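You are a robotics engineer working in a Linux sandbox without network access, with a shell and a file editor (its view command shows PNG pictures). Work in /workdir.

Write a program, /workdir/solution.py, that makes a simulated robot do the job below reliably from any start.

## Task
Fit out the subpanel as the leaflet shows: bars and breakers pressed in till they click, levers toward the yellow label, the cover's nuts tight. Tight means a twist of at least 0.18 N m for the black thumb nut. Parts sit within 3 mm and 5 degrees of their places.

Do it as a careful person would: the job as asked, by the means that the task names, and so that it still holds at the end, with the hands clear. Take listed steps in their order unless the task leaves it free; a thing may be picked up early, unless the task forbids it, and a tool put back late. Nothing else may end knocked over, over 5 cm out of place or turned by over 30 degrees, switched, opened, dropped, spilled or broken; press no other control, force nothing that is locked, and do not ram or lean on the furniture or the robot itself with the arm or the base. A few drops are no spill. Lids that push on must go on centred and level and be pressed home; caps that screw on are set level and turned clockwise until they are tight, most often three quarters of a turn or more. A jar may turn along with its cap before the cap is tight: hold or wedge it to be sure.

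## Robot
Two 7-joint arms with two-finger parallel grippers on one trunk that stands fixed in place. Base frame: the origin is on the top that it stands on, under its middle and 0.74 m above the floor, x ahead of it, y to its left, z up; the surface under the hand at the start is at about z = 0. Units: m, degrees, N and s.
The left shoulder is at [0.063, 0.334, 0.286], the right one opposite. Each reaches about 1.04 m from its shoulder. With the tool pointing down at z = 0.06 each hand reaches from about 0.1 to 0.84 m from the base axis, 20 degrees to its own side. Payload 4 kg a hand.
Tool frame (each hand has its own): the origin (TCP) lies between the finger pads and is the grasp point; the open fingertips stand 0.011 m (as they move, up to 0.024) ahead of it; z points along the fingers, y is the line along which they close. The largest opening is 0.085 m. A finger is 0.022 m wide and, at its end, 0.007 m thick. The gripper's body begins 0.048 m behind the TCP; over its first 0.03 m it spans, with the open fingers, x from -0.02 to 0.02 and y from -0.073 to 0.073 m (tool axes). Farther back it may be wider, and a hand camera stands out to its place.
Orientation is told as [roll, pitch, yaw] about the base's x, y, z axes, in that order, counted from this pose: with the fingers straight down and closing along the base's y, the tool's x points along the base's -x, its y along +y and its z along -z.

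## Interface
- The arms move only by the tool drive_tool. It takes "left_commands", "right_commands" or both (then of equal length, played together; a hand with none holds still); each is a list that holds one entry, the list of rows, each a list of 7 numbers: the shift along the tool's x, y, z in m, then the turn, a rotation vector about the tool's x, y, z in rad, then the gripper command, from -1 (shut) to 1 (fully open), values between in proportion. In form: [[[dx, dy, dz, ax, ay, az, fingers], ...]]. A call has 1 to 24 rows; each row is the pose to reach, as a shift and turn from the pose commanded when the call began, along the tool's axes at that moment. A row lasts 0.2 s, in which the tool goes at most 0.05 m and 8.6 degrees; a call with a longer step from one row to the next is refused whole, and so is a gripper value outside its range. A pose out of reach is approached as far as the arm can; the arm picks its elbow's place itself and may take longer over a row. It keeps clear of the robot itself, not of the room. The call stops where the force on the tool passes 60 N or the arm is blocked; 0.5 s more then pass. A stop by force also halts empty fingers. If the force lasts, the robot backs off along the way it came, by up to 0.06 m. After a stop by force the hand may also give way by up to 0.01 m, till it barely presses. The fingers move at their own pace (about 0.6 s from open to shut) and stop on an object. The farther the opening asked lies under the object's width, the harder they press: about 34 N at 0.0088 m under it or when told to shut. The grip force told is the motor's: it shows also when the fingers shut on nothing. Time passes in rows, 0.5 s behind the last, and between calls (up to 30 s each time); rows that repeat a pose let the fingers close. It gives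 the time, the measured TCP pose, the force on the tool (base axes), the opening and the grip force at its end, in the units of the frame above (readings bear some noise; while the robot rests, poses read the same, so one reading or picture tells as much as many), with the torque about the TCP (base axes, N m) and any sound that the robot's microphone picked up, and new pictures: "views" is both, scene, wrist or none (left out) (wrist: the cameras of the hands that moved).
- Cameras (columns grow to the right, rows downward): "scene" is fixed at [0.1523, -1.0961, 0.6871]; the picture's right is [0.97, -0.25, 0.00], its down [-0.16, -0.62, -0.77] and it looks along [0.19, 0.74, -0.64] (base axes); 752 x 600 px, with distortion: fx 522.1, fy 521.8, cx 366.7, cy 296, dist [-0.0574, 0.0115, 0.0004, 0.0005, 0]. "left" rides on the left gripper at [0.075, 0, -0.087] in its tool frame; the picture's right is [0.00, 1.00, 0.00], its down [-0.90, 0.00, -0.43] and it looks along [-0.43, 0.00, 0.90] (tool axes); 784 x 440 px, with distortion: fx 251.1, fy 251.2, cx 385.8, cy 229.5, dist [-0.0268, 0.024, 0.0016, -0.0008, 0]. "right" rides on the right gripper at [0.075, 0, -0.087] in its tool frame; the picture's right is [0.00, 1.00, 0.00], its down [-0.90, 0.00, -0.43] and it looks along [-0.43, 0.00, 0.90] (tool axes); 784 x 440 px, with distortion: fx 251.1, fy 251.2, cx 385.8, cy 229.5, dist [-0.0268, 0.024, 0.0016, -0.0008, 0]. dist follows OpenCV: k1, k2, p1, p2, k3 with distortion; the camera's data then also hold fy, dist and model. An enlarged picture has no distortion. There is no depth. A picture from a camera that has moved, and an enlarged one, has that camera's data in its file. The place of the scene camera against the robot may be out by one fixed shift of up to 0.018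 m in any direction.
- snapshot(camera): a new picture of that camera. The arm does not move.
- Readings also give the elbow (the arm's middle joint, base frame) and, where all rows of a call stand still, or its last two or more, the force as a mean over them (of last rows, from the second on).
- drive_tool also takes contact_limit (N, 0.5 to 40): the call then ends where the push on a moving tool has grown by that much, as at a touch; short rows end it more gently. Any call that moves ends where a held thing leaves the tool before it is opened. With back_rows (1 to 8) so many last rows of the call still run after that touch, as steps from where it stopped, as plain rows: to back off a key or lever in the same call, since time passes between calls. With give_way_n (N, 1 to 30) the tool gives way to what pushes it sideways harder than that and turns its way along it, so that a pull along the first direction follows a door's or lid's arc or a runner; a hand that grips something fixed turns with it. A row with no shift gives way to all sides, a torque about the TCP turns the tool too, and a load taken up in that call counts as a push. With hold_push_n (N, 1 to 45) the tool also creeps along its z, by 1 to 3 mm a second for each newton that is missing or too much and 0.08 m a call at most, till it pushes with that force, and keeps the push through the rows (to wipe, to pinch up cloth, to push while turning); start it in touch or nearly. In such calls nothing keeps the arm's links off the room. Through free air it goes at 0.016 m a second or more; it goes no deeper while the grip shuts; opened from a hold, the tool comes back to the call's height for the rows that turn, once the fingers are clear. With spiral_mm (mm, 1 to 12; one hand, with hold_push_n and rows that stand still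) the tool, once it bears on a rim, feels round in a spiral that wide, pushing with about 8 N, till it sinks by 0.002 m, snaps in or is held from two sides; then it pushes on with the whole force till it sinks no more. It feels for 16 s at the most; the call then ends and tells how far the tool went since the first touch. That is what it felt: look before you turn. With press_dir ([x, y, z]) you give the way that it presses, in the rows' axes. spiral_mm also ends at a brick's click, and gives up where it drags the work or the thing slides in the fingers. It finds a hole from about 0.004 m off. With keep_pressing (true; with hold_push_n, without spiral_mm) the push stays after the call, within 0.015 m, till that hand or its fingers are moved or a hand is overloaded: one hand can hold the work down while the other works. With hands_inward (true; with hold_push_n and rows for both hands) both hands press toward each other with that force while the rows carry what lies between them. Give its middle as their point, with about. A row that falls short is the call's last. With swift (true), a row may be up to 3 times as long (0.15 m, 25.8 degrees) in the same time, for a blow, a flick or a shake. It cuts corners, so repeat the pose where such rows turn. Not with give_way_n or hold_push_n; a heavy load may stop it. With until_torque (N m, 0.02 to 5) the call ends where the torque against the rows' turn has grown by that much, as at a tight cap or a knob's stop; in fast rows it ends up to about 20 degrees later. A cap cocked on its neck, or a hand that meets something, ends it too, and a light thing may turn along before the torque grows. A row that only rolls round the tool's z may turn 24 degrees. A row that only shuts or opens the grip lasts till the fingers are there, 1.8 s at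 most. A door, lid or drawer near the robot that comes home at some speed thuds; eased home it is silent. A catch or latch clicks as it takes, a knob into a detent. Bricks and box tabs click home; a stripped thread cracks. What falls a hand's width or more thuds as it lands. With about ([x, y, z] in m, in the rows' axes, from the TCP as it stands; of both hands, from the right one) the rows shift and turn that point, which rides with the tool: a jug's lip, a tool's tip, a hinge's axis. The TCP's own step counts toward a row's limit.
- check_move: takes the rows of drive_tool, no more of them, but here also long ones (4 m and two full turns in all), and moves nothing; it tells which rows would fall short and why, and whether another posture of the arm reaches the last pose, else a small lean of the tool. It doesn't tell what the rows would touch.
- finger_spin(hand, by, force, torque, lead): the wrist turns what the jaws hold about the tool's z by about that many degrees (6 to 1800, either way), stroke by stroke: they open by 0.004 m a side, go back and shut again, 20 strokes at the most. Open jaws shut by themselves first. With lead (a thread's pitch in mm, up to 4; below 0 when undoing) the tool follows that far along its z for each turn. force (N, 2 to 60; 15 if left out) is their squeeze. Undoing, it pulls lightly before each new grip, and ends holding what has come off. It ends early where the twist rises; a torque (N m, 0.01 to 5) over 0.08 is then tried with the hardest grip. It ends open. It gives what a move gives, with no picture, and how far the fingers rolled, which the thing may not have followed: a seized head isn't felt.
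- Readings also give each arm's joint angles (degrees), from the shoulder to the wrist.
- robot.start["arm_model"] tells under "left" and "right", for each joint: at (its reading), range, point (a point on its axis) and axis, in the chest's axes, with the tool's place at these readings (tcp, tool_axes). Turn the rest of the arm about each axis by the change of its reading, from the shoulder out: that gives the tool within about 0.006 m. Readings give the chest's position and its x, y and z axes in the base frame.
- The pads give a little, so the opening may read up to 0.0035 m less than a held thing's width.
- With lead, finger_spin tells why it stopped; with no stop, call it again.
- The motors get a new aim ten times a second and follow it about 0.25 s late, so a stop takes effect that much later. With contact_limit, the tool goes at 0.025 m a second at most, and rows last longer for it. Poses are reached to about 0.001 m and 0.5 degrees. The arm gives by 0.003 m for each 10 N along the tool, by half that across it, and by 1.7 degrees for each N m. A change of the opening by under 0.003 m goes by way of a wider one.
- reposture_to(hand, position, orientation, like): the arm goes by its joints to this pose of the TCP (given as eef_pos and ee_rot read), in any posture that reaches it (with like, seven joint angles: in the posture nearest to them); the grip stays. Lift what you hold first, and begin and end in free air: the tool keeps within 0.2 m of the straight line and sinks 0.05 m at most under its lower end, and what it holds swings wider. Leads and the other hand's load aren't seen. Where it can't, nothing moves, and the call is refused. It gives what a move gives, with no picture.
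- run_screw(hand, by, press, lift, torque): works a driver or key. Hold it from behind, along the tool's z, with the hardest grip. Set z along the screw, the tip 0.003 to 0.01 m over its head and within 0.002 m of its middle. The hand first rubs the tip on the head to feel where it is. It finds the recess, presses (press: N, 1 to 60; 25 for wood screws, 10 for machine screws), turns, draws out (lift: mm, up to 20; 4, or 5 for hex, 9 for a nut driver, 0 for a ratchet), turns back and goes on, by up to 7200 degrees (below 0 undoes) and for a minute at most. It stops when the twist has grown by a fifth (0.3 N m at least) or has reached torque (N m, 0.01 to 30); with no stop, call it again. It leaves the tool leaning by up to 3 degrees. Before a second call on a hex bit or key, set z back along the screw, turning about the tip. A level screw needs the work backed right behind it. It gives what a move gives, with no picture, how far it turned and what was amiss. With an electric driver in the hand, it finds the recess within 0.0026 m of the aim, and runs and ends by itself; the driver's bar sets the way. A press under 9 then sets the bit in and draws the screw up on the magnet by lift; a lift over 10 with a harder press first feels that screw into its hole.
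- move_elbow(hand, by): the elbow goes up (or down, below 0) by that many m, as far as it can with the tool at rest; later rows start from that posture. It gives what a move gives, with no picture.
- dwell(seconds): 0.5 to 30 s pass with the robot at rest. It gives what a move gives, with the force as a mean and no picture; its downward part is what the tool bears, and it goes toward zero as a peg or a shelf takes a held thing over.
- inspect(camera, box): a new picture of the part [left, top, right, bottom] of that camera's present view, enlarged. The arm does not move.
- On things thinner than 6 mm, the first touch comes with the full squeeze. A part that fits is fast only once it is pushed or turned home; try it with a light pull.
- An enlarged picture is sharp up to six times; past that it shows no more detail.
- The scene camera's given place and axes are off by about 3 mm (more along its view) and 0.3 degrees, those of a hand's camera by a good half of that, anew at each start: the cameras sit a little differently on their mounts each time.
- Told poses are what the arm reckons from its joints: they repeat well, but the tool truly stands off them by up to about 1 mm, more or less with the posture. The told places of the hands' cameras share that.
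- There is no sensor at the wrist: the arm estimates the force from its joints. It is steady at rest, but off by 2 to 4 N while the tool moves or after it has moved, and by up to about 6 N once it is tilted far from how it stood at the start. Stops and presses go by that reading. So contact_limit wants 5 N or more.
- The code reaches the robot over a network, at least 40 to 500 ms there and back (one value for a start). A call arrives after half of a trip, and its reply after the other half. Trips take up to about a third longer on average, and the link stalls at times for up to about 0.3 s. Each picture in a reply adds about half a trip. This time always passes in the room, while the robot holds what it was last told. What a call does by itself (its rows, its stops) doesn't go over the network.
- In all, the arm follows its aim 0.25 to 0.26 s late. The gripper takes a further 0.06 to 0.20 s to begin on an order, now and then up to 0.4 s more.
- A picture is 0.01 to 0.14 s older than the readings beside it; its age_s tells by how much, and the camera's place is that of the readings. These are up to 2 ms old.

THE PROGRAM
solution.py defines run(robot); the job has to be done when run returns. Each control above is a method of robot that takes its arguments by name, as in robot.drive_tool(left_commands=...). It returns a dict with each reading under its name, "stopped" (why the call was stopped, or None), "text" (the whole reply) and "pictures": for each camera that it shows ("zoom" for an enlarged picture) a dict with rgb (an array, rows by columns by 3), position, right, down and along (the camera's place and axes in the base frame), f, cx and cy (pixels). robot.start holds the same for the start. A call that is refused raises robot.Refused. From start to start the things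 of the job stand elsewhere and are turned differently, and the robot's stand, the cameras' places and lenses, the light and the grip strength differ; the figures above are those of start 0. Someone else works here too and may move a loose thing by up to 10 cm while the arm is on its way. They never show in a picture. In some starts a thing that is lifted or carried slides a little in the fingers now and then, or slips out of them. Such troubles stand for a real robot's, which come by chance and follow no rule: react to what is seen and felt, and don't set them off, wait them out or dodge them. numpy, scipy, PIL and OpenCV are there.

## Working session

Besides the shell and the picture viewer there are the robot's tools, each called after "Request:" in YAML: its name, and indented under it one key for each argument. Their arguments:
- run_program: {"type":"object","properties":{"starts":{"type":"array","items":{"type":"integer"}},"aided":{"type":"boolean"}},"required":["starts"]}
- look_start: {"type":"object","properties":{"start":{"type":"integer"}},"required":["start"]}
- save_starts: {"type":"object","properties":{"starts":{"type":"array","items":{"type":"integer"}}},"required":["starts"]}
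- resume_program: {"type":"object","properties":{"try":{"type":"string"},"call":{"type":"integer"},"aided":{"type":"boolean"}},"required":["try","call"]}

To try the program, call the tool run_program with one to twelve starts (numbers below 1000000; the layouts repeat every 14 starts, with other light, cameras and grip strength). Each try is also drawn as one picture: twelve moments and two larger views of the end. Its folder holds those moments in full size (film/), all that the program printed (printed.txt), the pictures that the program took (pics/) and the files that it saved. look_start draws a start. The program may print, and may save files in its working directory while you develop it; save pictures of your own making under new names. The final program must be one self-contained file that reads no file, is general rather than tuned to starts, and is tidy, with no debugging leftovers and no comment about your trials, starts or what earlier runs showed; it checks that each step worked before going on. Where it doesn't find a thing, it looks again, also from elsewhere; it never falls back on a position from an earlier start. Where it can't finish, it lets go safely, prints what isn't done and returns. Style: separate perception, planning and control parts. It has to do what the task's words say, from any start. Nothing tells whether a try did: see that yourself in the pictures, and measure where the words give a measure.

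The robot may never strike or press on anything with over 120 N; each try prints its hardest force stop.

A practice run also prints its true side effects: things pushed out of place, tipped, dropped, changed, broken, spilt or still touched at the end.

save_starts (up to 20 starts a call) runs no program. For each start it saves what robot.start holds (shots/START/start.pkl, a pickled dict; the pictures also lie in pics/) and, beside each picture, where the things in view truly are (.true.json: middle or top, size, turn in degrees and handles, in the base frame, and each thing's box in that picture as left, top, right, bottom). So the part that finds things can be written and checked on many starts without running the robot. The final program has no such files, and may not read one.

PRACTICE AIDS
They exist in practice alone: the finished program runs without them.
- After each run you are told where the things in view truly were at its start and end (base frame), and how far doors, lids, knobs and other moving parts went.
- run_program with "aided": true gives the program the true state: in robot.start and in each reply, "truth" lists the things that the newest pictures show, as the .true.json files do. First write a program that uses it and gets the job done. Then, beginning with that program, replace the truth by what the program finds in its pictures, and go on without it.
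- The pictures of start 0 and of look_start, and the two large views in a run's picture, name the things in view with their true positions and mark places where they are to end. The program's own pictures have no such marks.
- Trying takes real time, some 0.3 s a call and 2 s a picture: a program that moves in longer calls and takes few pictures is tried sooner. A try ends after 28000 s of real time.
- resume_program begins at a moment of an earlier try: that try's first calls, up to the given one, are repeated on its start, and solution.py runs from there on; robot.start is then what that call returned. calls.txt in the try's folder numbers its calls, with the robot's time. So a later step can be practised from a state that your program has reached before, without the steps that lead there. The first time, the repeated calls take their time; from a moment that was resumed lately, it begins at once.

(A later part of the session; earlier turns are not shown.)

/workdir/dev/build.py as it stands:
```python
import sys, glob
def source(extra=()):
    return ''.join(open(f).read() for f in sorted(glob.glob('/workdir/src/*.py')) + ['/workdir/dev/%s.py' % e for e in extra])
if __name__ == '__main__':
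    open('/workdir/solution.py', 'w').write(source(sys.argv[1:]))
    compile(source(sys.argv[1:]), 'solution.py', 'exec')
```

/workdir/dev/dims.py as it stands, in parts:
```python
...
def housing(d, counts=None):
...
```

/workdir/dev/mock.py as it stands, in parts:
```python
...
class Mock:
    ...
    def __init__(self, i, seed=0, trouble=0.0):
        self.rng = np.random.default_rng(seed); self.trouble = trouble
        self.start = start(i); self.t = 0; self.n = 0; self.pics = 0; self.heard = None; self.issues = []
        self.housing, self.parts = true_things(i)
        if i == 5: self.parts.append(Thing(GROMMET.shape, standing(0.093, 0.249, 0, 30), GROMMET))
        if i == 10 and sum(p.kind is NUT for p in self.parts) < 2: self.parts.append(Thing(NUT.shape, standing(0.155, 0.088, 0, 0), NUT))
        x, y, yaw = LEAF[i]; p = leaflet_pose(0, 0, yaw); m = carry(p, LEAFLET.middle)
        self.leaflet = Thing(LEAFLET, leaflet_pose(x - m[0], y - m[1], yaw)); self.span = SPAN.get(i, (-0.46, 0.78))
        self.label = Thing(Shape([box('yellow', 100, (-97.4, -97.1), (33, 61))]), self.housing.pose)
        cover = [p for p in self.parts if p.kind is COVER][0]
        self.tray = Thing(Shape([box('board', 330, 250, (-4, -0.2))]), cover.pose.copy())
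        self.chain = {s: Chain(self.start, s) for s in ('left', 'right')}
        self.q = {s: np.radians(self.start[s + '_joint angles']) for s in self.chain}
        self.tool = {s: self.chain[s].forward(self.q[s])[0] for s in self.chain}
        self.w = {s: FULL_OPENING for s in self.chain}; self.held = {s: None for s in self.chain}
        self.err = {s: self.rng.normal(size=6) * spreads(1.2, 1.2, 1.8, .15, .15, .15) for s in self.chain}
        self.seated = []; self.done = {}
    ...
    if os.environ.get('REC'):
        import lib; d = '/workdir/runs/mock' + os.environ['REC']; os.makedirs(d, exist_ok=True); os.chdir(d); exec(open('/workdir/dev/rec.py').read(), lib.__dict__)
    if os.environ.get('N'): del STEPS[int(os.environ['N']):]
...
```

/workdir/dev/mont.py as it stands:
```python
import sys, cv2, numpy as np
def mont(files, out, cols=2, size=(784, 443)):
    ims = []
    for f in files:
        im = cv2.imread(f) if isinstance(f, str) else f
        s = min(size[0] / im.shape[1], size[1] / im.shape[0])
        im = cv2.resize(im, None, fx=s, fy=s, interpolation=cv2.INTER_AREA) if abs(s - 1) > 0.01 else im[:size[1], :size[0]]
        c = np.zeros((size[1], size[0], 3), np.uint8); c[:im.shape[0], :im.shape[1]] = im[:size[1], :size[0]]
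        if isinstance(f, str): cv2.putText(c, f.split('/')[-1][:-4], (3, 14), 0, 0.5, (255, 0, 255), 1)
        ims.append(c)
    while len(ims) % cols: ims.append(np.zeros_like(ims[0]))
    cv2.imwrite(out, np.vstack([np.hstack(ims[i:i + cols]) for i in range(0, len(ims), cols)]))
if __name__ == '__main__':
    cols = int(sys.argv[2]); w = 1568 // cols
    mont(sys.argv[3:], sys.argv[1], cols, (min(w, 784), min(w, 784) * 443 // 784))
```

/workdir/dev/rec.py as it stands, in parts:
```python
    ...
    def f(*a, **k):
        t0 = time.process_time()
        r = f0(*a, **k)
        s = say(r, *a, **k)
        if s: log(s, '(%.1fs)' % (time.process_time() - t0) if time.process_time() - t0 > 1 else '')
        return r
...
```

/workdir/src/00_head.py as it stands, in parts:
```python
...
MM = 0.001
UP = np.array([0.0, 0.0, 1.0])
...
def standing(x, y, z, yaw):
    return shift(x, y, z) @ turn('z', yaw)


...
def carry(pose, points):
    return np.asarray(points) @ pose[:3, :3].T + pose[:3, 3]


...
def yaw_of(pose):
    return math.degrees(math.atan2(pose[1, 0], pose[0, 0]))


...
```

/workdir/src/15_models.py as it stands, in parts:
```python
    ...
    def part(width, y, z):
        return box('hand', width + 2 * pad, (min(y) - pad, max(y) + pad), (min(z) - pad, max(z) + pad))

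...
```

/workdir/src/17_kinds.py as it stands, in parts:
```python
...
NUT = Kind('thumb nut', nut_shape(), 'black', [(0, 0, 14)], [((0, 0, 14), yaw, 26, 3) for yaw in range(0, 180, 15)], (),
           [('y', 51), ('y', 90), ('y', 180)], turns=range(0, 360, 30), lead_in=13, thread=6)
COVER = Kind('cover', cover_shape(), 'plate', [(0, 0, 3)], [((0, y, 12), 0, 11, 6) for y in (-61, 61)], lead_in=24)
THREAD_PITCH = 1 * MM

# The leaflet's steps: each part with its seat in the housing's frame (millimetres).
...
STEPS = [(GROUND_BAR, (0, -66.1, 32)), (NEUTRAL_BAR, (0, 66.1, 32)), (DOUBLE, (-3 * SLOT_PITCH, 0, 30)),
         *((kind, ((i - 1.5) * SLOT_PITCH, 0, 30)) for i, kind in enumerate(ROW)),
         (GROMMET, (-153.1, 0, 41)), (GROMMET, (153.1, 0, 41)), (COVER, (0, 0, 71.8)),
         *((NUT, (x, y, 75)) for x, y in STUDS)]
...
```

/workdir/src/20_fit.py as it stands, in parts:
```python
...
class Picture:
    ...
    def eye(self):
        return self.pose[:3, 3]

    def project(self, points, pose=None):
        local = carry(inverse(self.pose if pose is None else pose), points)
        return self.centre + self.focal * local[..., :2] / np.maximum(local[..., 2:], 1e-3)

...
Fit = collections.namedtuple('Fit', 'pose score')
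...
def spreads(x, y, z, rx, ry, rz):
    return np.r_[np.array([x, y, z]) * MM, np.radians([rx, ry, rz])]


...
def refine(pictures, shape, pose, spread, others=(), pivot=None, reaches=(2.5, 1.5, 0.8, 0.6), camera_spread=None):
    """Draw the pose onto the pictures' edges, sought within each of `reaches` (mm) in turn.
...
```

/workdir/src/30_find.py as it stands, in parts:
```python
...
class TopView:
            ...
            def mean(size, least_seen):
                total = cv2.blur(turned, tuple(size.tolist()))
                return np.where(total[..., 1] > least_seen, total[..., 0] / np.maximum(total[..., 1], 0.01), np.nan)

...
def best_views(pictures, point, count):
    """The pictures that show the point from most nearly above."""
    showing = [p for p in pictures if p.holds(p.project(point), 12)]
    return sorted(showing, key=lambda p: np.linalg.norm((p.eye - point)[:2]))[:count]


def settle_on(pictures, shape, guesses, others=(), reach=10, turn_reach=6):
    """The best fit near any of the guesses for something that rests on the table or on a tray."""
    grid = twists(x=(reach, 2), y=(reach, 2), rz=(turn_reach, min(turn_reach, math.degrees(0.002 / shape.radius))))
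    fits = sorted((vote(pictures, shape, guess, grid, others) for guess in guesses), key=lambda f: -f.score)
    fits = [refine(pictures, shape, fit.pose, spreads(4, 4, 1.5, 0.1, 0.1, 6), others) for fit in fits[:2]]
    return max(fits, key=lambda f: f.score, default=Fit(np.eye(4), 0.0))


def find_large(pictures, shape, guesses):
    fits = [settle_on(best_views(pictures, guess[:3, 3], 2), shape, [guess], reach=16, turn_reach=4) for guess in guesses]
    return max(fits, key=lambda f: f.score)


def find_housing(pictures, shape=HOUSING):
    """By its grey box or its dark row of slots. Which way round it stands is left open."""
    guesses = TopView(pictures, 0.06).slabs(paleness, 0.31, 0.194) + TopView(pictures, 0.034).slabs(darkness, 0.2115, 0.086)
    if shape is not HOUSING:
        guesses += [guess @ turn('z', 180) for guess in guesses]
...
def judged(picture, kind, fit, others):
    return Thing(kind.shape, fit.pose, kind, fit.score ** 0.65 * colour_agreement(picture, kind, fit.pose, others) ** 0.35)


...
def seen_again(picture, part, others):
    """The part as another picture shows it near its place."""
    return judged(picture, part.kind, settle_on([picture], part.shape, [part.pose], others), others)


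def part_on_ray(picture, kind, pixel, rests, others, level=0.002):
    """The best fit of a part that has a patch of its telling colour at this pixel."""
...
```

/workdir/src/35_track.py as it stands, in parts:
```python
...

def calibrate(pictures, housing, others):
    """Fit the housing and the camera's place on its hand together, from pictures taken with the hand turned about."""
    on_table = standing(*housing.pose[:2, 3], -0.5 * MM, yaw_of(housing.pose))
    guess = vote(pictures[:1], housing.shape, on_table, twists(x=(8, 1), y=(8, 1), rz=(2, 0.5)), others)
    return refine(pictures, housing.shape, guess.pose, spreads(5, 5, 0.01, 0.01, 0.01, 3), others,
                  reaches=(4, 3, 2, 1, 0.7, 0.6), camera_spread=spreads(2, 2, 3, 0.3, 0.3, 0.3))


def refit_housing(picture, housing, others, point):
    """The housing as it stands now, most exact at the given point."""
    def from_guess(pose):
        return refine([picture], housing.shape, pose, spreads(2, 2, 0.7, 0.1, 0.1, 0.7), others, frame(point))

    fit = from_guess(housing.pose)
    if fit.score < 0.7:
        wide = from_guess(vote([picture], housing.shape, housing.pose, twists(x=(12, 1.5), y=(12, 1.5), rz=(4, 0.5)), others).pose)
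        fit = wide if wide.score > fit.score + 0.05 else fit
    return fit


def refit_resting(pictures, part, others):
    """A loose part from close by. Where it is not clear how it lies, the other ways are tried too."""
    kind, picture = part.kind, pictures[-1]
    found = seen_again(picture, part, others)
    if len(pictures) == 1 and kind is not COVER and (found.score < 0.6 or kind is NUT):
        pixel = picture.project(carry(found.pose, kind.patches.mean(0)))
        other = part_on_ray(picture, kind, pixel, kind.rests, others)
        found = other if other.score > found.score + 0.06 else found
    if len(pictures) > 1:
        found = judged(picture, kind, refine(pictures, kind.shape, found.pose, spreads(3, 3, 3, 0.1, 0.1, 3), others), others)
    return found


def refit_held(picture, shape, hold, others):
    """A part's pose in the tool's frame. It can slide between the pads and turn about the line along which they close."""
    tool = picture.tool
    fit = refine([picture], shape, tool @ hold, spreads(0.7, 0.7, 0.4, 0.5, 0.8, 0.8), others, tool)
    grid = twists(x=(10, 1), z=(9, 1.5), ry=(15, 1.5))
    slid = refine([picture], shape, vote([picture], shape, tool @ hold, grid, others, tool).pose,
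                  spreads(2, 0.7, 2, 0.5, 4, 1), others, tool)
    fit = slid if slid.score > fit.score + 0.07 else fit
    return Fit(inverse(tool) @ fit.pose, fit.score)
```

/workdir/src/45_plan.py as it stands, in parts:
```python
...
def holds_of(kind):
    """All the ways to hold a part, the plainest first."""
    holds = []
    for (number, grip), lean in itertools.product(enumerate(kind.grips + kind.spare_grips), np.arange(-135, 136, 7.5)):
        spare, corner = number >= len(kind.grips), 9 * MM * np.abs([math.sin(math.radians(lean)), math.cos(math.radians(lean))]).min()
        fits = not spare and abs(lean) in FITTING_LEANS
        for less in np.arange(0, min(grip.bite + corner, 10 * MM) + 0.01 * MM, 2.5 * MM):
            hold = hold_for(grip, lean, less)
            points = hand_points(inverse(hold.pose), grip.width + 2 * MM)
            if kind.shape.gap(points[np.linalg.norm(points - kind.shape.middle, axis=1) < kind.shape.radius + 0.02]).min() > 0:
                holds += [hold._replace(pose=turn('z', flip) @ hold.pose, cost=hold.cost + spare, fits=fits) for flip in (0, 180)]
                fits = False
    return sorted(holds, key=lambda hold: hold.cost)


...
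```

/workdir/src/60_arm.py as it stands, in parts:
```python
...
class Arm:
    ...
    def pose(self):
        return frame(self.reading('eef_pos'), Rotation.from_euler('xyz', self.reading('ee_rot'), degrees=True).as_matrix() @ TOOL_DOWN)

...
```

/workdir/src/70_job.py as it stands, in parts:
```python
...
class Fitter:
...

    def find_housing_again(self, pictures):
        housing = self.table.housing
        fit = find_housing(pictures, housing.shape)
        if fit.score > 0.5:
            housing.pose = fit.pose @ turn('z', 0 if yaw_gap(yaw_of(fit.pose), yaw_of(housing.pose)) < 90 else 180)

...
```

View /tmp/a.png

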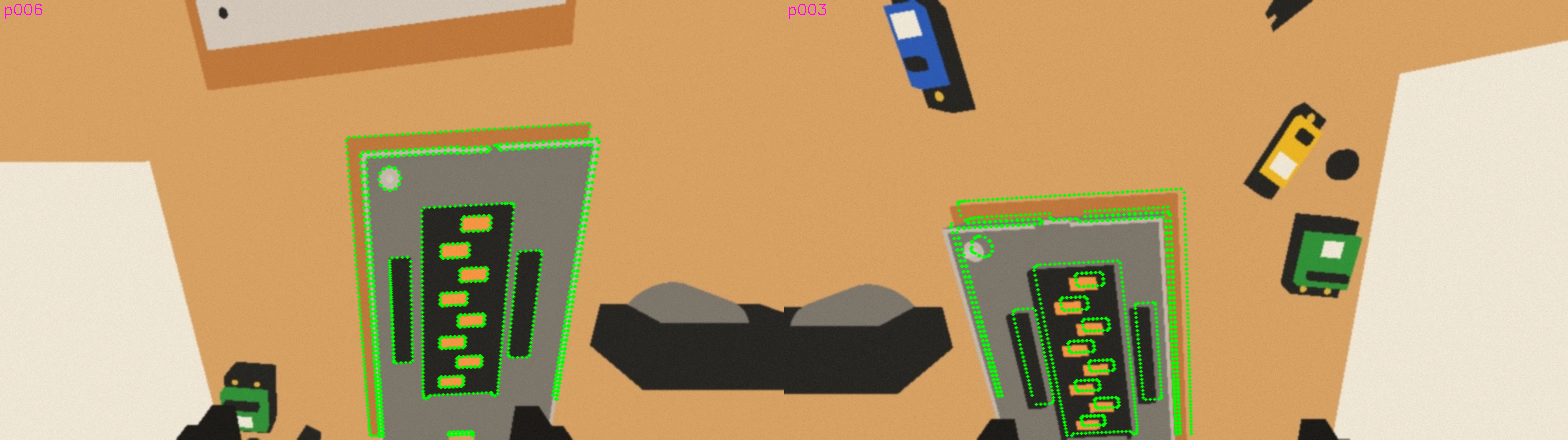

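```bash
cd /workdir; cat > dev/ed.py <<'E'
def sub(f, a, b, n=1):
    s=open(f).read(); assert s.count(a)>=1, (f,a); open(f,'w').write(s.replace(a,b) if n==0 else s.replace(a,b,n))
def between(f, a, b, new):
    s=open(f).read(); i=s.index(a); k=s.index(b,i) if b else len(s); open(f,'w').write(s[:i]+new+s[k:])
S='/workdir/src/'
HEAD,SHAPE,MODELS,KINDS,FIT,FIND,TRACK,KIN,PLAN,ARM,JOB=[S+n+'.py' for n in '00_head 10_shape 15_models 17_kinds 20_fit 30_find 35_track 40_kin 45_plan 60_arm 70_job'.split()]
MOCK,REC='/workdir/dev/mock.py','/workdir/dev/rec.py'
E
cd dev; python3 - <<'E'
from ed import *
between(TRACK,"def calibrate(","def refit_housing",'''def calibrate(pictures, housing, others):
    """Fit the housing and the camera's place on its hand together, from pictures taken with the hand turned about.

    Each picture alone shows the housing off by the camera's own error, which turns with the hand: that gives a first guess.
    """
    pictures[0].fix[:] = 0
    fits = [settle_on([picture], housing.shape, [housing.pose], others, reach=14, turn_reach=3) for picture in pictures]
    equations = np.vstack([fit.score ** 2 * np.c_[np.eye(3, 2), -picture.told[:3, :3], fit.pose[:3, 3] - TABLE_LEVEL * UP]
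                           for fit, picture in zip(fits, pictures)] + [0.1 * np.eye(3, 6, 2)])
    x, y, *pictures[0].fix[:3] = np.linalg.lstsq(equations[:, :5], equations[:, 5], rcond=None)[0]
    guess = standing(x, y, TABLE_LEVEL, yaw_of(max(fits, key=lambda fit: fit.score).pose))
    return refine(pictures, housing.shape, guess, spreads(5, 5, 0.01, 0.01, 0.01, 3), others,
                  reaches=(3, 2, 1, 0.7, 0.6), camera_spread=spreads(2, 2, 3, 0.3, 0.3, 0.3))


''')
sub(KINDS,"THREAD_PITCH = 1 * MM\n","THREAD_PITCH, TABLE_LEVEL = 1 * MM, -0.5 * MM\n")
between(FIND,"def find_large(","def find_housing",'''def find_large(pictures, shape, guesses):
    """The best fit in the two nearest views; as two cameras need not agree, it is judged in each view alone."""
    fits = [settle_on(best_views(pictures, guess[:3, 3], 2), shape, [guess], reach=16, turn_reach=4) for guess in guesses]
    best = max(fits, key=lambda f: f.score)
    alone = [settle_on([picture], shape, [best.pose], turn_reach=1) for picture in best_views(pictures, best.pose[:3, 3], 2)]
    return Fit(best.pose, max([best.score, sum(fit.score for fit in alone) / 2]))


''')
between(TRACK,"def refit_resting(","def refit_held",'''def refit_resting(pictures, part, others):
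    """A loose part from close by. Where it is not clear how it lies, the other ways are tried too."""
    kind, picture = part.kind, pictures[-1]
    found = seen_again(picture, part, others)
    if len(pictures) > 1:
        return judged(picture, kind, refine(pictures, kind.shape, found.pose, spreads(3, 3, 3, 0.1, 0.1, 3), others), others)
    rivals = []
    if found.score < 0.85:
        rivals.append(judged(picture, kind, settle_on([picture], kind.shape, [found.pose], others, reach=28), others))
    if kind is not COVER and (found.score < 0.6 or kind is NUT):
        rivals.append(part_on_ray(picture, kind, picture.project(carry(found.pose, kind.patches.mean(0))), kind.rests, others))
    return max([found, *rivals], key=lambda thing: thing.score + 0.04 * (thing is found))


''')
sub(PLAN,"grip.width + 2 * MM)","grip.width + 3 * MM)")
sub(PLAN,"kind.shape.radius + 0.02]).min() > 0:","kind.shape.radius + 0.02]).min() > 0.9 * MM:")
sub(MOCK,"spreads(1.2, 1.2, 1.8, .15, .15, .15)","spreads(1.8, 1.8, 2.5, .2, .2, .2)")
E
python3 - <<'E'
import sys; sys.path.insert(0,'/workdir/dev')
from lib import *
for k in dict.fromkeys(k for k,_ in STEPS): print(k.name, len(holds_of(k)), sorted({(h.lean,round(h.cost,1)) for h in holds_of(k) if h.fits}))
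E
(OMP_NUM_THREADS=1 python3 -W ignore mock.py 0 3 6 7 2 0 > /tmp/m1.txt 2>&1 &) ; OMP_NUM_THREADS=1 python3 -W ignore mock.py 0 13 8 12 4 27 > /tmp/m2.txt 2>&1; sleep 15; grep -v -E "^ +[0-9]+ .*\('" /tmp/m1.txt /tmp/m2.txt -h | cut -c1-220
```

```text
green bar 624 [(np.float64(0.0), np.float64(0.0)), (np.float64(7.5), np.float64(1.5)), (np.float64(15.0), np.float64(5.5)), (np.float64(22.5), np.float64(7.0))]
white bar 624 [(np.float64(0.0), np.float64(0.0)), (np.float64(7.5), np.float64(1.5)), (np.float64(15.0), np.float64(5.5)), (np.float64(22.5), np.float64(7.0))]
green breaker 948 [(np.float64(0.0), np.float64(0.0)), (np.float64(7.5), np.float64(4.0)), (np.float64(15.0), np.float64(8.0)), (np.float64(22.5), np.float64(9.5))]
red breaker 964 [(np.float64(0.0), np.float64(0.0)), (np.float64(7.5), np.float64(4.0)), (np.float64(15.0), np.float64(5.5)), (np.float64(22.5), np.float64(9.5))]
yellow breaker 964 [(np.float64(0.0), np.float64(0.0)), (np.float64(7.5), np.float64(4.0)), (np.float64(15.0), np.float64(5.5)), (np.float64(22.5), np.float64(9.5))]
blue breaker 964 [(np.float64(0.0), np.float64(0.0)), (np.float64(7.5), np.float64(4.0)), (np.float64(15.0), np.float64(5.5)), (np.float64(22.5), np.float64(9.5))]
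grommet 310 []
cover 160 [(np.float64(0.0), np.float64(0.0)), (np.float64(7.5), np.float64(1.5)), (np.float64(15.0), np.float64(5.5)), (np.float64(22.5), np.float64(7.0))]
thumb nut 2832 [(np.float64(0.0), np.float64(0.0)), (np.float64(7.5), np.float64(1.5)), (np.float64(15.0), np.float64(3.0)), (np.float64(22.5), np.float64(4.5))]
layout 3
   500 grommet None 0.1s
grommet: none is in sight and within reach
   509 grommet None 0.0s
grommet: none is in sight and within reach
   532 grommet None 0.0s
grommet: none is in sight and within reach
   534 grommet None 0.0s
grommet: none is in sight and within reach
   536 grommet None 0.0s
grommet: none is in sight and within reach
   538 grommet None 0.0s
grommet: none is in sight and within reach
   539 grommet None 0.0s
grommet: none is in sight and within reach
   541 grommet None 0.0s
grommet: none is in sight and within reach
   543 grommet None 0.0s
grommet: none is in sight and within reach
   545 grommet None 0.0s
grommet: none is in sight and within reach
Stopped, as the grommet could not be fitted. Not done: grommet, grommet, cover, thumb nut, thumb nut.
== layout 3 done 9 sim 547 calls 303 pics 70 real 46 []
layout 6
green bar: the fingers did not close on it as they should
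   497 grommet None 0.0s
grommet: none is in sight and within reach
   511 grommet None 0.0s
grommet: none is in sight and within reach
   520 grommet None 0.0s
grommet: none is in sight and within reach
   530 grommet None 0.0s
grommet: none is in sight and within reach
   539 grommet None 0.0s
grommet: none is in sight and within reach
   548 grommet None 0.0s
grommet: none is in sight and within reach
   557 grommet None 0.0s
grommet: none is in sight and within reach
   567 grommet None 0.0s
grommet: none is in sight and within reach
   576 grommet None 0.0s
grommet: none is in sight and within reach
   585 grommet None 0.0s
grommet: none is in sight and within reach
Stopped, as the grommet could not be fitted. Not done: grommet, grommet, cover, thumb nut, thumb nut.
== layout 6 done 9 sim 593 calls 329 pics 78 real 53 []
layout 7
   488 grommet None 0.0s
grommet: none is in sight and within reach
   493 grommet None 0.0s
grommet: none is in sight and within reach
   502 grommet None 0.0s
grommet: none is in sight and within reach
   504 grommet None 0.0s
grommet: none is in sight and within reach
   513 grommet None 0.0s
grommet: none is in sight and within reach
   515 grommet None 0.0s
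grommet: none is in sight and within reach
   517 grommet None 0.0s
grommet: none is in sight and within reach
   526 grommet None 0.0s
grommet: none is in sight and within reach
   528 grommet None 0.0s
grommet: none is in sight and within reach
   530 grommet None 0.0s
grommet: none is in sight and within reach
Stopped, as the grommet could not be fitted. Not done: grommet, grommet, cover, thumb nut, thumb nut.
== layout 7 done 9 sim 533 calls 291 pics 69 real 42 []
layout 2
   463 grommet None 0.0s
grommet: none is in sight and within reach
   470 grommet None 0.0s
grommet: none is in sight and within reach
   472 grommet None 0.0s
grommet: none is in sight and within reach
   474 grommet None 0.0s
grommet: none is in sight and within reach
   476 grommet None 0.0s
grommet: none is in sight and within reach
   478 grommet None 0.0s
grommet: none is in sight and within reach
   480 grommet None 0.0s
grommet: none is in sight and within reach
   482 grommet None 0.0s
grommet: none is in sight and within reach
   484 grommet None 0.0s
grommet: none is in sight and within reach
   486 grommet None 0.0s
grommet: none is in sight and within reach
Stopped, as the grommet could not be fitted. Not done: grommet, grommet, cover, thumb nut, thumb nut.
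== layout 2 done 9 sim 496 calls 281 pics 66 real 42 []
layout 0
   429 grommet None 0.0s
grommet: none is in sight and within reach
   436 grommet None 0.0s
grommet: none is in sight and within reach
   438 grommet None 0.0s
grommet: none is in sight and within reach
   440 grommet None 0.0s
grommet: none is in sight and within reach
   442 grommet None 0.0s
grommet: none is in sight and within reach
   443 grommet None 0.0s
grommet: none is in sight and within reach
   445 grommet None 0.0s
grommet: none is in sight and within reach
   447 grommet None 0.0s
grommet: none is in sight and within reach
   449 grommet None 0.0s
grommet: none is in sight and within reach
   451 grommet None 0.0s
grommet: none is in sight and within reach
Stopped, as the grommet could not be fitted. Not done: grommet, grommet, cover, thumb nut, thumb nut.
== layout 0 done 9 sim 461 calls 255 pics 63 real 35 []
layout 13
   589 grommet None 0.1s
grommet: none is in sight and within reach
   602 grommet None 0.0s
grommet: none is in sight and within reach
   604 grommet None 0.0s
grommet: none is in sight and within reach
   606 grommet None 0.0s
grommet: none is in sight and within reach
   608 grommet None 0.0s
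grommet: none is in sight and within reach
   610 grommet None 0.0s
grommet: none is in sight and within reach
   612 grommet None 0.0s
grommet: none is in sight and within reach
   614 grommet None 0.0s
grommet: none is in sight and within reach
   616 grommet None 0.0s
grommet: none is in sight and within reach
   618 grommet None 0.0s
grommet: none is in sight and within reach
Stopped, as the grommet could not be fitted. Not done: grommet, grommet, cover, thumb nut, thumb nut.
== layout 13 done 9 sim 621 calls 322 pics 73 real 52 []
layout 8
   484 grommet None 0.0s
grommet: none is in sight and within reach
   491 grommet None 0.0s
grommet: none is in sight and within reach
   493 grommet None 0.0s
grommet: none is in sight and within reach
   495 grommet None 0.0s
grommet: none is in sight and within reach
   497 grommet None 0.0s
grommet: none is in sight and within reach
   499 grommet None 0.0s
grommet: none is in sight and within reach
   501 grommet None 0.0s
grommet: none is in sight and within reach
   503 grommet None 0.0s
grommet: none is in sight and within reach
   505 grommet None 0.0s
grommet: none is in sight and within reach
   507 grommet None 0.0s
grommet: none is in sight and within reach
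Stopped, as the grommet could not be fitted. Not done: grommet, grommet, cover, thumb nut, thumb nut.
== layout 8 done 9 sim 510 calls 275 pics 66 real 42 []
layout 12
green bar: the fingers did not close on it as they should
green bar: the fingers did not close on it as they should
green bar: the fingers did not close on it as they should
   608 grommet None 0.0s
grommet: none is in sight and within reach
   612 grommet None 0.0s
grommet: none is in sight and within reach
   614 grommet None 0.0s
grommet: none is in sight and within reach
   616 grommet None 0.0s
grommet: none is in sight and within reach
   618 grommet None 0.0s
grommet: none is in sight and within reach
   620 grommet None 0.0s
grommet: none is in sight and within reach
   622 grommet None 0.0s
grommet: none is in sight and within reach
   624 grommet None 0.0s
grommet: none is in sight and within reach
   626 grommet None 0.0s
grommet: none is in sight and within reach
   628 grommet None 0.0s
grommet: none is in sight and within reach
Stopped, as the grommet could not be fitted. Not done: grommet, grommet, cover, thumb nut, thumb nut.
== layout 12 done 9 sim 635 calls 340 pics 78 real 62 []
layout 4
   536 grommet None 0.0s
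grommet: none is in sight and within reach
   544 grommet None 0.0s
grommet: none is in sight and within reach
   546 grommet None 0.0s
grommet: none is in sight and within reach
   548 grommet None 0.0s
grommet: none is in sight and within reach
   550 grommet None 0.0s
grommet: none is in sight and within reach
   552 grommet None 0.0s
grommet: none is in sight and within reach
   553 grommet None 0.0s
grommet: none is in sight and within reach
   555 grommet None 0.0s
grommet: none is in sight and within reach
   557 grommet None 0.0s
grommet: none is in sight and within reach
   559 grommet None 0.0s
grommet: none is in sight and within reach
Stopped, as the grommet could not be fitted. Not done: grommet, grommet, cover, thumb nut, thumb nut.
== layout 4 done 9 sim 569 calls 303 pics 72 real 46 []
layout 27
   589 grommet None 0.0s
grommet: none is in sight and within reach
   597 grommet None 0.0s
grommet: none is in sight and within reach
   608 grommet None 0.0s
grommet: none is in sight and within reach
   610 grommet None 0.0s
grommet: none is in sight and within reach
   612 grommet None 0.0s
grommet: none is in sight and within reach
   614 grommet None 0.0s
grommet: none is in sight and within reach
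   616 grommet None 0.0s
grommet: none is in sight and within reach
   618 grommet None 0.0s
grommet: none is in sight and within reach
   620 grommet None 0.0s
grommet: none is in sight and within reach
   622 grommet None 0.0s
grommet: none is in sight and within reach
Stopped, as the grommet could not be fitted. Not done: grommet, grommet, cover, thumb nut, thumb nut.
== layout 27 done 9 sim 625 calls 323 pics 73 real 48 []
```

```bash
cd /workdir; wc -l src/*.py dev/*.py; cat src/00_head.py src/10_shape.py src/15_models.py src/17_kinds.py
```

```text
   100 src/00_head.py
   112 src/10_shape.py
   109 src/15_models.py
    91 src/17_kinds.py
   225 src/20_fit.py
   248 src/30_find.py
    56 src/35_track.py
    72 src/40_kin.py
   361 src/45_plan.py
   137 src/60_arm.py
   435 src/70_job.py
   104 dev/base.py
     6 dev/build.py
    11 dev/crops.py
    66 dev/dims.py
    59 dev/dims2.py
    25 dev/dims3.py
    27 dev/dims4.py
    26 dev/dims5.py
     7 dev/ed.py
    50 dev/lib.py
   157 dev/mock.py
    15 dev/mont.py
    71 dev/rec.py
    21 dev/t_find.py
    29 dev/t_plan.py
    14 dev/tri.py
    29 dev/x1.py
    22 dev/x10.py
    42 dev/x11.py
    28 dev/x2.py
    47 dev/x3.py
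    49 dev/x4.py
    17 dev/x5.py
    33 dev/x6.py
    16 dev/x7.py
    44 dev/x8.py
    31 dev/x9.py
    24 dev/x_survey.py
    74 dev/xp.py
  3090 total
"""Fit out the subpanel: bars, breakers, grommets, cover and thumb nuts, in the leaflet's order.

The file has five parts: geometry and the models of the things, perception, planning, control, and the job itself.
Poses are 4 x 4 matrices in the base frame, lengths are in metres (the models' tables are in millimetres).
"""
import collections
import contextlib
import functools
import itertools
import math
import re

import cv2
import numpy as np
from scipy.spatial.distance import cdist
from scipy.spatial.transform import Rotation

MM = 0.001
UP = np.array([0.0, 0.0, 1.0])
TOOL_DOWN = np.diag([-1.0, 1.0, -1.0])


class Trouble(Exception):
    """A step did not work out."""


# ======================================================================================================================
# Geometry
# ======================================================================================================================

def frame(position=(0, 0, 0), axes=None):
    pose = np.eye(4)
    pose[:3, 3] = position
    if axes is not None:
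        pose[:3, :3] = axes
    return pose


def shift(x=0.0, y=0.0, z=0.0):
    return frame((x, y, z))


def rotation(vector):
    return cv2.Rodrigues(np.asarray(vector, float))[0]


def rotation_vector(axes):
    return Rotation.from_matrix(axes).as_rotvec()


def turn(axis, degrees):
    return frame(axes=rotation(np.eye(3)['xyz'.index(axis)] * math.radians(degrees)))


def standing(x, y, z, yaw):
    return shift(x, y, z) @ turn('z', yaw)


def inverse(pose):
    axes = pose[:3, :3].T
    return frame(-axes @ pose[:3, 3], axes)


def carry(pose, points):
    return np.asarray(points) @ pose[:3, :3].T + pose[:3, 3]


def nudged(pose, twist, pivot):
    """The pose moved by (x, y, z) and turned by a rotation vector, both in the pivot's frame."""
    return pivot @ frame(twist[:3], rotation(twist[3:])) @ inverse(pivot) @ pose


def pointing_down(x, y, z, yaw):
    return standing(x, y, z, yaw) @ frame(axes=TOOL_DOWN)


def yaw_of(pose):
    return math.degrees(math.atan2(pose[1, 0], pose[0, 0]))


def tilt_of(pose):
    return math.degrees(math.acos(np.clip(pose[2, 2], -1, 1)))


def distance(a, b):
    return float(np.linalg.norm(a[:3, 3] - b[:3, 3]))


def angle_between(a, b):
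    return math.degrees(np.linalg.norm(rotation_vector(a[:3, :3].T @ b[:3, :3])))


def unit(vectors):
    return vectors / np.maximum(np.linalg.norm(vectors, axis=-1, keepdims=True), 1e-12)


def blend(a, b, share):
    spin = rotation_vector(a[:3, :3].T @ b[:3, :3])
    return frame(a[:3, 3] + share * (b[:3, 3] - a[:3, 3]), a[:3, :3] @ rotation(share * spin))


# ======================================================================================================================
# Models of the things
# ======================================================================================================================

COLOURS = {
    'table': (215, 160, 100), 'hand': (30, 27, 24), 'black': (40, 38, 35), 'grey': (125, 118, 108),
    'rim': (195, 182, 168), 'plate': (210, 198, 185), 'board': (190, 120, 60), 'copper': (245, 150, 65),
    'red': (195, 35, 28), 'yellow': (235, 180, 35), 'blue': (45, 90, 180), 'green': (50, 145, 55),
    'white': (238, 230, 212), 'steel': (205, 195, 182), 'brass': (225, 175, 60), 'pale': (205, 208, 215), 'shade': (132, 128, 122)}
MATERIALS = list(COLOURS)
PALETTE = np.array(list(COLOURS.values()), float)
TABLE, HAND = MATERIALS.index('table'), MATERIALS.index('hand')


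def box(material, x, y, z):
    """A box; each side is a (from, to) pair or a width about the middle, in millimetres."""
    spans = [sorted(s) if np.ndim(s) else (-s / 2, s / 2) for s in (x, y, z)]
    return MATERIALS.index(material), False, np.array(spans, float).T * MM


def drum(material, x, y, diameter, z):
    """An upright cylinder."""
    r = diameter / 2
    return MATERIALS.index(material), True, np.array([(x - r, x + r), (y - r, y + r), z], float).T * MM


class Shape:
    """A rigid thing made of boxes and upright cylinders, with points spread along its edges."""

    def __init__(self, solids, spacing=3.0):
        self.solids, self.spacing = solids, spacing
        self.material = np.array([s[0] for s in solids])
        self.round = np.array([s[1] for s in solids])
        self.low, self.high = (np.array([s[2][i] for s in solids]) for i in (0, 1))
        self.middle = (self.low.min(0) + self.high.max(0)) / 2
        self.size = self.high.max(0) - self.low.min(0)
        self.radius = np.linalg.norm(self.size) / 2
        self.corners = self.middle + self.size * np.array(list(itertools.product((-0.5, 0.5), repeat=3)))
        self.counts = np.maximum(np.round((self.high - self.low) / (spacing * MM)), 1).astype(int)
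        points, tangents = [], []
        for low, high, is_round, count in zip(self.low, self.high, self.round, self.counts):
            if is_round:
                angle = np.linspace(0, 2 * np.pi, max(10, 3 * count[0]), endpoint=False)
                ring = np.stack([np.cos(angle), np.sin(angle), 0 * angle], 1)
                for z in (low[2], high[2]):
                    points.append(np.r_[(low + high)[:2] / 2, z] + ring * (high - low)[0] / 2)
                    tangents.append(np.cross(UP, ring))
                continue
            for axis, a, b in itertools.product(range(3), (low, high), (low, high)):
                edge = np.empty((count[axis], 3))
                edge[:, axis] = low[axis] + (high - low)[axis] * (np.arange(count[axis]) + 0.5) / count[axis]
                edge[:, (axis + 1) % 3], edge[:, (axis + 2) % 3] = a[(axis + 1) % 3], b[(axis + 2) % 3]
                if (high - low)[axis] > 1.5 * MM:
                    points.append(edge)
                    tangents.append(np.tile(np.eye(3)[axis], (count[axis], 1)))
        self.points, self.tangents = np.vstack(points), np.vstack(tangents)

    def joined(self, other, offset):
        """This shape with another one fixed to it."""
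        return Shape(self.solids + [(*solid[:2], solid[2] + offset) for solid in other.solids], self.spacing)

    def edges(self, eye):
        """Edge points and their directions, with the cylinders' outlines as seen from the eye."""
        points, tangents = [self.points], [self.tangents]
        for low, high, count in zip(self.low[self.round], self.high[self.round], self.counts[self.round]):
            centre, radius = (low + high)[:2] / 2, (high - low)[0] / 2
            away = eye[:2] - centre
            spread = math.acos(min(1.0, radius / max(np.linalg.norm(away), 1e-9)))
            z = low[2] + (high - low)[2] * (np.arange(count[2]) + 0.5) / count[2]
            for angle in math.atan2(away[1], away[0]) + np.array([-spread, spread]):
                x, y = centre + radius * np.array([math.cos(angle), math.sin(angle)])
                points.append(np.stack([x + 0 * z, y + 0 * z, z], 1))
                tangents.append(np.tile(UP, (len(z), 1)))
        return np.vstack(points), np.vstack(tangents)

    def cast(self, eye, rays):
        """For unit rays from the eye: how far each goes before it meets the shape, and the material there."""
        depth, material = np.full(len(rays), np.inf), np.full(len(rays), TABLE)
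        to_middle = self.middle - eye
        close = np.flatnonzero(np.linalg.norm(np.cross(rays, to_middle), axis=1) < self.radius)
        if not len(close):
            return depth, material
        rays = np.where(np.abs(rays[close]) < 1e-9, 1e-9, rays[close])
        enter, leave = -np.inf, np.inf
        for axis in range(3):
            a = (self.low[:, axis] - eye[axis])[None] / rays[:, axis, None]
            b = (self.high[:, axis] - eye[axis])[None] / rays[:, axis, None]
            enter, leave = np.maximum(enter, np.minimum(a, b)), np.minimum(leave, np.maximum(a, b))
        if self.round.any():
            offset = eye[:2] - (self.low + self.high)[self.round, :2] / 2
            radius = (self.high - self.low)[self.round, 0] / 2
            a, b = (rays[:, :2] ** 2).sum(1)[:, None], rays[:, :2] @ offset.T
            square = b * b - a * ((offset ** 2).sum(1) - radius ** 2)
            root = np.sqrt(np.maximum(square, 0))
            enter[:, self.round] = np.where(square > 0, np.maximum(enter[:, self.round], (-b - root) / a), np.inf)
            leave[:, self.round] = np.minimum(leave[:, self.round], (-b + root) / a)
        enter = np.where((enter < leave) & (enter > 0), enter, np.inf)
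        first = enter.argmin(1)
        depth[close] = enter[np.arange(len(rays)), first]
        material[close] = np.where(np.isfinite(depth[close]), self.material[first], TABLE)
        return depth, material

    def gap(self, points):
        """Distance from each point to the shape; below zero inside."""
        off = np.abs(points[:, None] - (self.low + self.high) / 2)
        half = (self.high - self.low) / 2
        over = off - half
        radial = np.linalg.norm(off[:, self.round, :2], axis=2) - half[self.round, 0]
        over[:, self.round, 0], over[:, self.round, 1] = radial, np.minimum(radial, 0)
        return (np.linalg.norm(np.maximum(over, 0), axis=2) + np.minimum(over.max(2), 0)).min(1)


# The housing's frame: x along the row of slots, left to right as seen from the yellow label, which is on the -y wall.
SLOT_PITCH, RIM_HEIGHT, STUD_TOP = 25.4, 71.0, 87.0
STUDS = ((-134.2, -74.0), (134.2, 74.0))


def housing_shape():
    solids = [box('board', 340, 224, (0, 20)), box('grey', 309, 193, (20, 24)), box('black', 211.5, 76, (24, 29.3))]
    for side, (x, y) in zip((-1, 1), STUDS):
        ends = (side * 155.1, side * 151.1)
        for material, wall, notch in (('grey', (20, 70.7), (20, 44.1)), ('rim', (70.7, RIM_HEIGHT), (44.1, 44.4))):
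            solids += [box(material, 310.2, (side * 97.1, side * 93.1), wall), box(material, ends, 31, notch),
                       box(material, ends, (15.5, 93.1), wall), box(material, ends, (-93.1, -15.5), wall)]
        solids += [drum('grey', x, y, 18.2, (24, 70.7)), drum('rim', x, y, 18.2, (70.7, RIM_HEIGHT)),
                   drum('steel', x, y, 6, (RIM_HEIGHT, STUD_TOP - 1)),
                   box('black', 211.5, (side * 38, side * 43.1), (24, 38)),
                   box('black', 117.3, (side * 55.45, side * 76.75), (24, 33.8))]
    for i in range(9):
        x = (i - 4) * SLOT_PITCH
        solids.append(box('black', (x - 0.8, x + 0.8), 76, (29.3, 36)))
    for i in range(8):
        x, y = (i - 3.5) * SLOT_PITCH, 10 * (-1) ** i
        solids.append(box('copper', (x - 7, x + 7), (y - 14.3, y + 14.3), (29.3, 29.55)))
    return Shape(solids, 5)


def cover_shape():
    solids = []
    for side, (x, y) in zip((-1, 1), STUDS):
        solids += [box('plate', 310, (side * 26.2, side * 97), (0, 3)), box('plate', (side * 103.5, side * 155), 52.4, (0, 3)),
                   box('black', 69, (side * 55.5, side * 66.5), (3, 21)), drum('black', x, y, 7.6, (2.9, 3.05))]
    return Shape(solids, 4)


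def breaker_shape(colour, poles=1):
    """The lever is toward -y."""
    extra = (poles - 1) * SLOT_PITCH
    solids = [box('black', 22.6 + extra, 74.6, (0, 9)), box('black', 24.5 + extra, 75, (9, 40)),
              box(colour, 24.3 + extra, 49.8, (40, 55)), box('white', 19.2, (4.5, 19.7), (55, 55.1)),
              box('black', 12.2 + extra, (-16.7, -9.7), (55, 65))]
    solids += [drum('brass', (i - (poles - 1) / 2) * SLOT_PITCH, -31.4, 7.1, (40, 40.5)) for i in range(poles)]
    return Shape(solids, 2.5)


def bar_shape(base, strip, screws, sides=None):
    solids = [drum(screws, (i - 3.5) * 12.1, 0, 5.6, (23.2, 24)) for i in range(8)]
    for material, length, width, low, high in ((base, 110, 14, 0, 14.5), (strip, 98.3, 8.4, 14.5, 23.2)):
        if sides:
            solids.append(box(sides, length, width, (low, high - 0.1)))
        solids.append(box(material, length, width, (high - 0.1 if sides else low, high)))
    return Shape(solids, np.array([3, 0.7, 1.5]))


def grommet_shape():
    cheeks = [box('black', (side * 2.55, side * 7.6), 40.2, (0, 30)) for side in (-1, 1)]
    rings = [box('black', (side * 7.6, side * 8.3), 16, (8, 22)) for side in (-1, 1)]
    return Shape(cheeks + rings + [box('black', 5.1, 30, (4.5, 30))], 1.5)


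def nut_shape():
    return Shape([drum('black', 0, 0, 26.1, (7.5, 21)), drum('brass', 0, 0, 12, (0, 7.5))], 1.5)


def leaflet_shape():
    """The card, with its origin in the middle of the lower edge and y up its slope."""
    return Shape([box('white', 420, (0, 328), (-2, 0))], 12)


def leaflet_pose(x, y, yaw):
    return standing(x, y, 0, yaw) @ turn('x', 54)


HOUSING, LEAFLET = housing_shape(), leaflet_shape()
MAST_FOOT = Shape([drum('grey', 0, 0, 104, (0, 60)), box('black', (-110, 76), 52, (0, 106))], 20)

# The gripper, in the tool's frame.
FULL_OPENING = 0.0853
CAMERA_ON_TOOL = frame((0.075, 0, -0.087), Rotation.from_matrix([[0, -0.903, -0.429], [1, 0, 0], [0, -0.429, 0.903]]).as_matrix())


def fingertip(opening):
    """How far the fingertips stand ahead of the TCP."""
    return (math.sqrt(57.5 ** 2 - (37 - (FULL_OPENING - opening) / MM / 2) ** 2) - 33) * MM


@functools.cache
def gripper_shape(opening_mm, camera=True, pad=0.0):
    """The gripper at an opening; `pad` makes it thicker all round."""
    inner, tip = opening_mm / 2, fingertip(opening_mm * MM) / MM

    def part(width, y, z):
        return box('hand', width + 2 * pad, (min(y) - pad, max(y) + pad), (min(z) - pad, max(z) + pad))

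    solids = [part(30, (-22, 22), (-60, -45)), part(30, (-40, 40), (-95, -60)), drum('hand', 0, 0, 76, (-160, -95))]
    for s in (-1, 1):
        solids += [part(22, (s * inner, s * (inner + 7)), (tip - 37.5, tip)),
                   part(16, (s * (inner + 7), s * (inner + 12.5)), (tip - 38, tip - 6)),
                   part(27, (s * inner, s * (inner + 18)), (tip - 42, tip - 37.5)),
                   part(30, (s * inner, s * (inner + 31)), (tip - 54, tip - 42))]
        for share in (0.2, 0.5, 0.8):
            y, z = inner + 7 + share * (6 - inner), tip - 45 + share * (-33 - tip)
            solids.append(part(39, (s * (y - 9), s * (y + 9)), (z - 9, z + 9)))
            y, z = inner + 25 + share * (33 - inner), tip - 50 + share * (-28 - tip)
            solids.append(part(16, (s * (y - 9), s * (y + 9)), (z - 9, z + 9)))
    if camera:
        solids += [box('hand', (63, 94), 32, (-113, -77)), box('hand', (-55, -30), 30, (-118, -77)),
                   box('hand', (30, 79), 96, (-172, -126))]
    return Shape(solids, 7)



# A grip closes along the thing's y turned by `yaw`, on faces `width` apart; the fingertips pass `centre` by `bite`.
Grip = collections.namedtuple('Grip', 'centre yaw width bite')


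class Kind:
    """What is known of a sort of part beforehand. Lengths are given in millimetres.

    `mark` is the colour that gives it away and `patches` are where that shows. `grips` serve for fitting it and
    `spare_grips` for moving it about. `tumbles` are the turns from upright in which it can lie, `turns` those in which
    it fits its seat. It begins to engage `lead_in` over its seat, and is lowered that far `aside` of its neighbour.
    """

    def __init__(self, name, shape, mark, patches, grips, spare_grips=(), tumbles=(), turns=(0, 180), clicks=False,
                 lead_in=0, aside=0, thread=0):
        self.name, self.shape, self.mark, self.turns, self.clicks = name, shape, mark, turns, clicks
        self.patches, self.lead_in, self.aside, self.thread = np.array(patches) * MM, lead_in * MM, aside * MM, thread * MM
        self.grips, self.spare_grips = ([Grip(np.array(c) * MM, yaw, w * MM, b * MM) for c, yaw, w, b in group]
                                        for group in (grips, spare_grips))
        self.rests = []
        for pose in [np.eye(4), *(turn(axis, degrees) for axis, degrees in tumbles)]:
            middle = carry(pose, shape.middle)
            self.rests.append(shift(-middle[0], -middle[1], -carry(pose, shape.points)[:, 2].min()) @ pose)


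def breaker_kind(colour, poles=1):
    across = 24.5 + (poles - 1) * SLOT_PITCH
    return Kind(f'{colour} breaker', breaker_shape(colour, poles), colour, [(0, -3, 50)], [((0, 0, 48), 0, 49.8, 7)],
                [((0, 0, 42), 90, across, 10), ((0, 0, 22), 90, across, 8), ((0, 0, 22), 0, 75, 8)],
                [('y', 90), ('y', -90), ('x', 90), ('x', -90)], turns=(0,), clicks=True, lead_in=9, aside=1.5)


def bar_kind(name, patches, *materials):
    return Kind(name, bar_shape(*materials), materials[0], [(x, 0, 14) for x in patches], [((0, 0, 19), 0, 8.4, 2.5)],
                [((x, 0, 9), 0, 14, 4) for x in (0, -30, 30)], [('x', 90), ('x', -90)], clicks=True, lead_in=5)


RED, YELLOW, BLUE, DOUBLE = breaker_kind('red'), breaker_kind('yellow'), breaker_kind('blue'), breaker_kind('green', 2)
GROUND_BAR = bar_kind('green bar', (-50, 0, 50), 'green', 'copper', 'steel')
NEUTRAL_BAR = bar_kind('white bar', (0,), 'pale', 'pale', 'shade', 'shade')
GROMMET = Kind('grommet', grommet_shape(), 'black', [(0, 0, 15)], [((0, 0, 22), 90, 15, 6.5)], [((0, 0, 17), 0, 40, 6)],
               [('y', 90), ('x', 90), ('x', 180)], lead_in=31)
NUT = Kind('thumb nut', nut_shape(), 'black', [(0, 0, 14)], [((0, 0, 14), yaw, 26, 3) for yaw in range(0, 180, 15)], (),
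           [('y', 51), ('y', 90), ('y', 180)], turns=range(0, 360, 30), lead_in=13, thread=6)
COVER = Kind('cover', cover_shape(), 'plate', [(0, 0, 3)], [((0, y, 12), 0, 11, 6) for y in (-61, 61)], lead_in=24)
THREAD_PITCH, TABLE_LEVEL = 1 * MM, -0.5 * MM

# The leaflet's steps: each part with its seat in the housing's frame (millimetres).
ROW = (RED, YELLOW, BLUE, RED, BLUE, YELLOW)
STEPS = [(GROUND_BAR, (0, -66.1, 32)), (NEUTRAL_BAR, (0, 66.1, 32)), (DOUBLE, (-3 * SLOT_PITCH, 0, 30)),
         *((kind, ((i - 1.5) * SLOT_PITCH, 0, 30)) for i, kind in enumerate(ROW)),
         (GROMMET, (-153.1, 0, 41)), (GROMMET, (153.1, 0, 41)), (COVER, (0, 0, 71.8)),
         *((NUT, (x, y, 75)) for x, y in STUDS)]


class Thing:
    """Something on the table, where it was last seen."""

    def __init__(self, shape, pose, kind=None, score=0.0):
        self.shape, self.pose, self.kind, self.score = shape, pose, kind, score

    @property
    def middle(self):
        return carry(self.pose, self.shape.middle)

    @property
    def corners(self):
        return carry(self.pose, self.shape.corners)

    @property
    def level(self):
        return carry(self.pose, self.shape.points)[:, 2].min()


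class Table:
    """All that has been seen. Until the leaflet is found, a slope across the whole table stands in for it."""

    def __init__(self):
        self.housing, self.parts, self.span, self.room = None, [], (-0.9, 0.9), np.empty((0, 3))
        self.mast = Thing(MAST_FOOT, np.eye(4))
        self.leaflet = Thing(Shape([box('white', 2000, (0, 328), (-2, 0))], 50), leaflet_pose(0.48, 0, -90))

    def holds(self, point):
        return 0.02 < point[0] < 0.64 and self.span[0] < point[1] < self.span[1]

    def things(self, without=()):
        return [t for t in (self.housing, self.leaflet, self.mast, *self.parts) if t is not None and t not in without]

    def bodies(self, without=()):
        return [(t.shape, t.pose) for t in self.things(without)]
```

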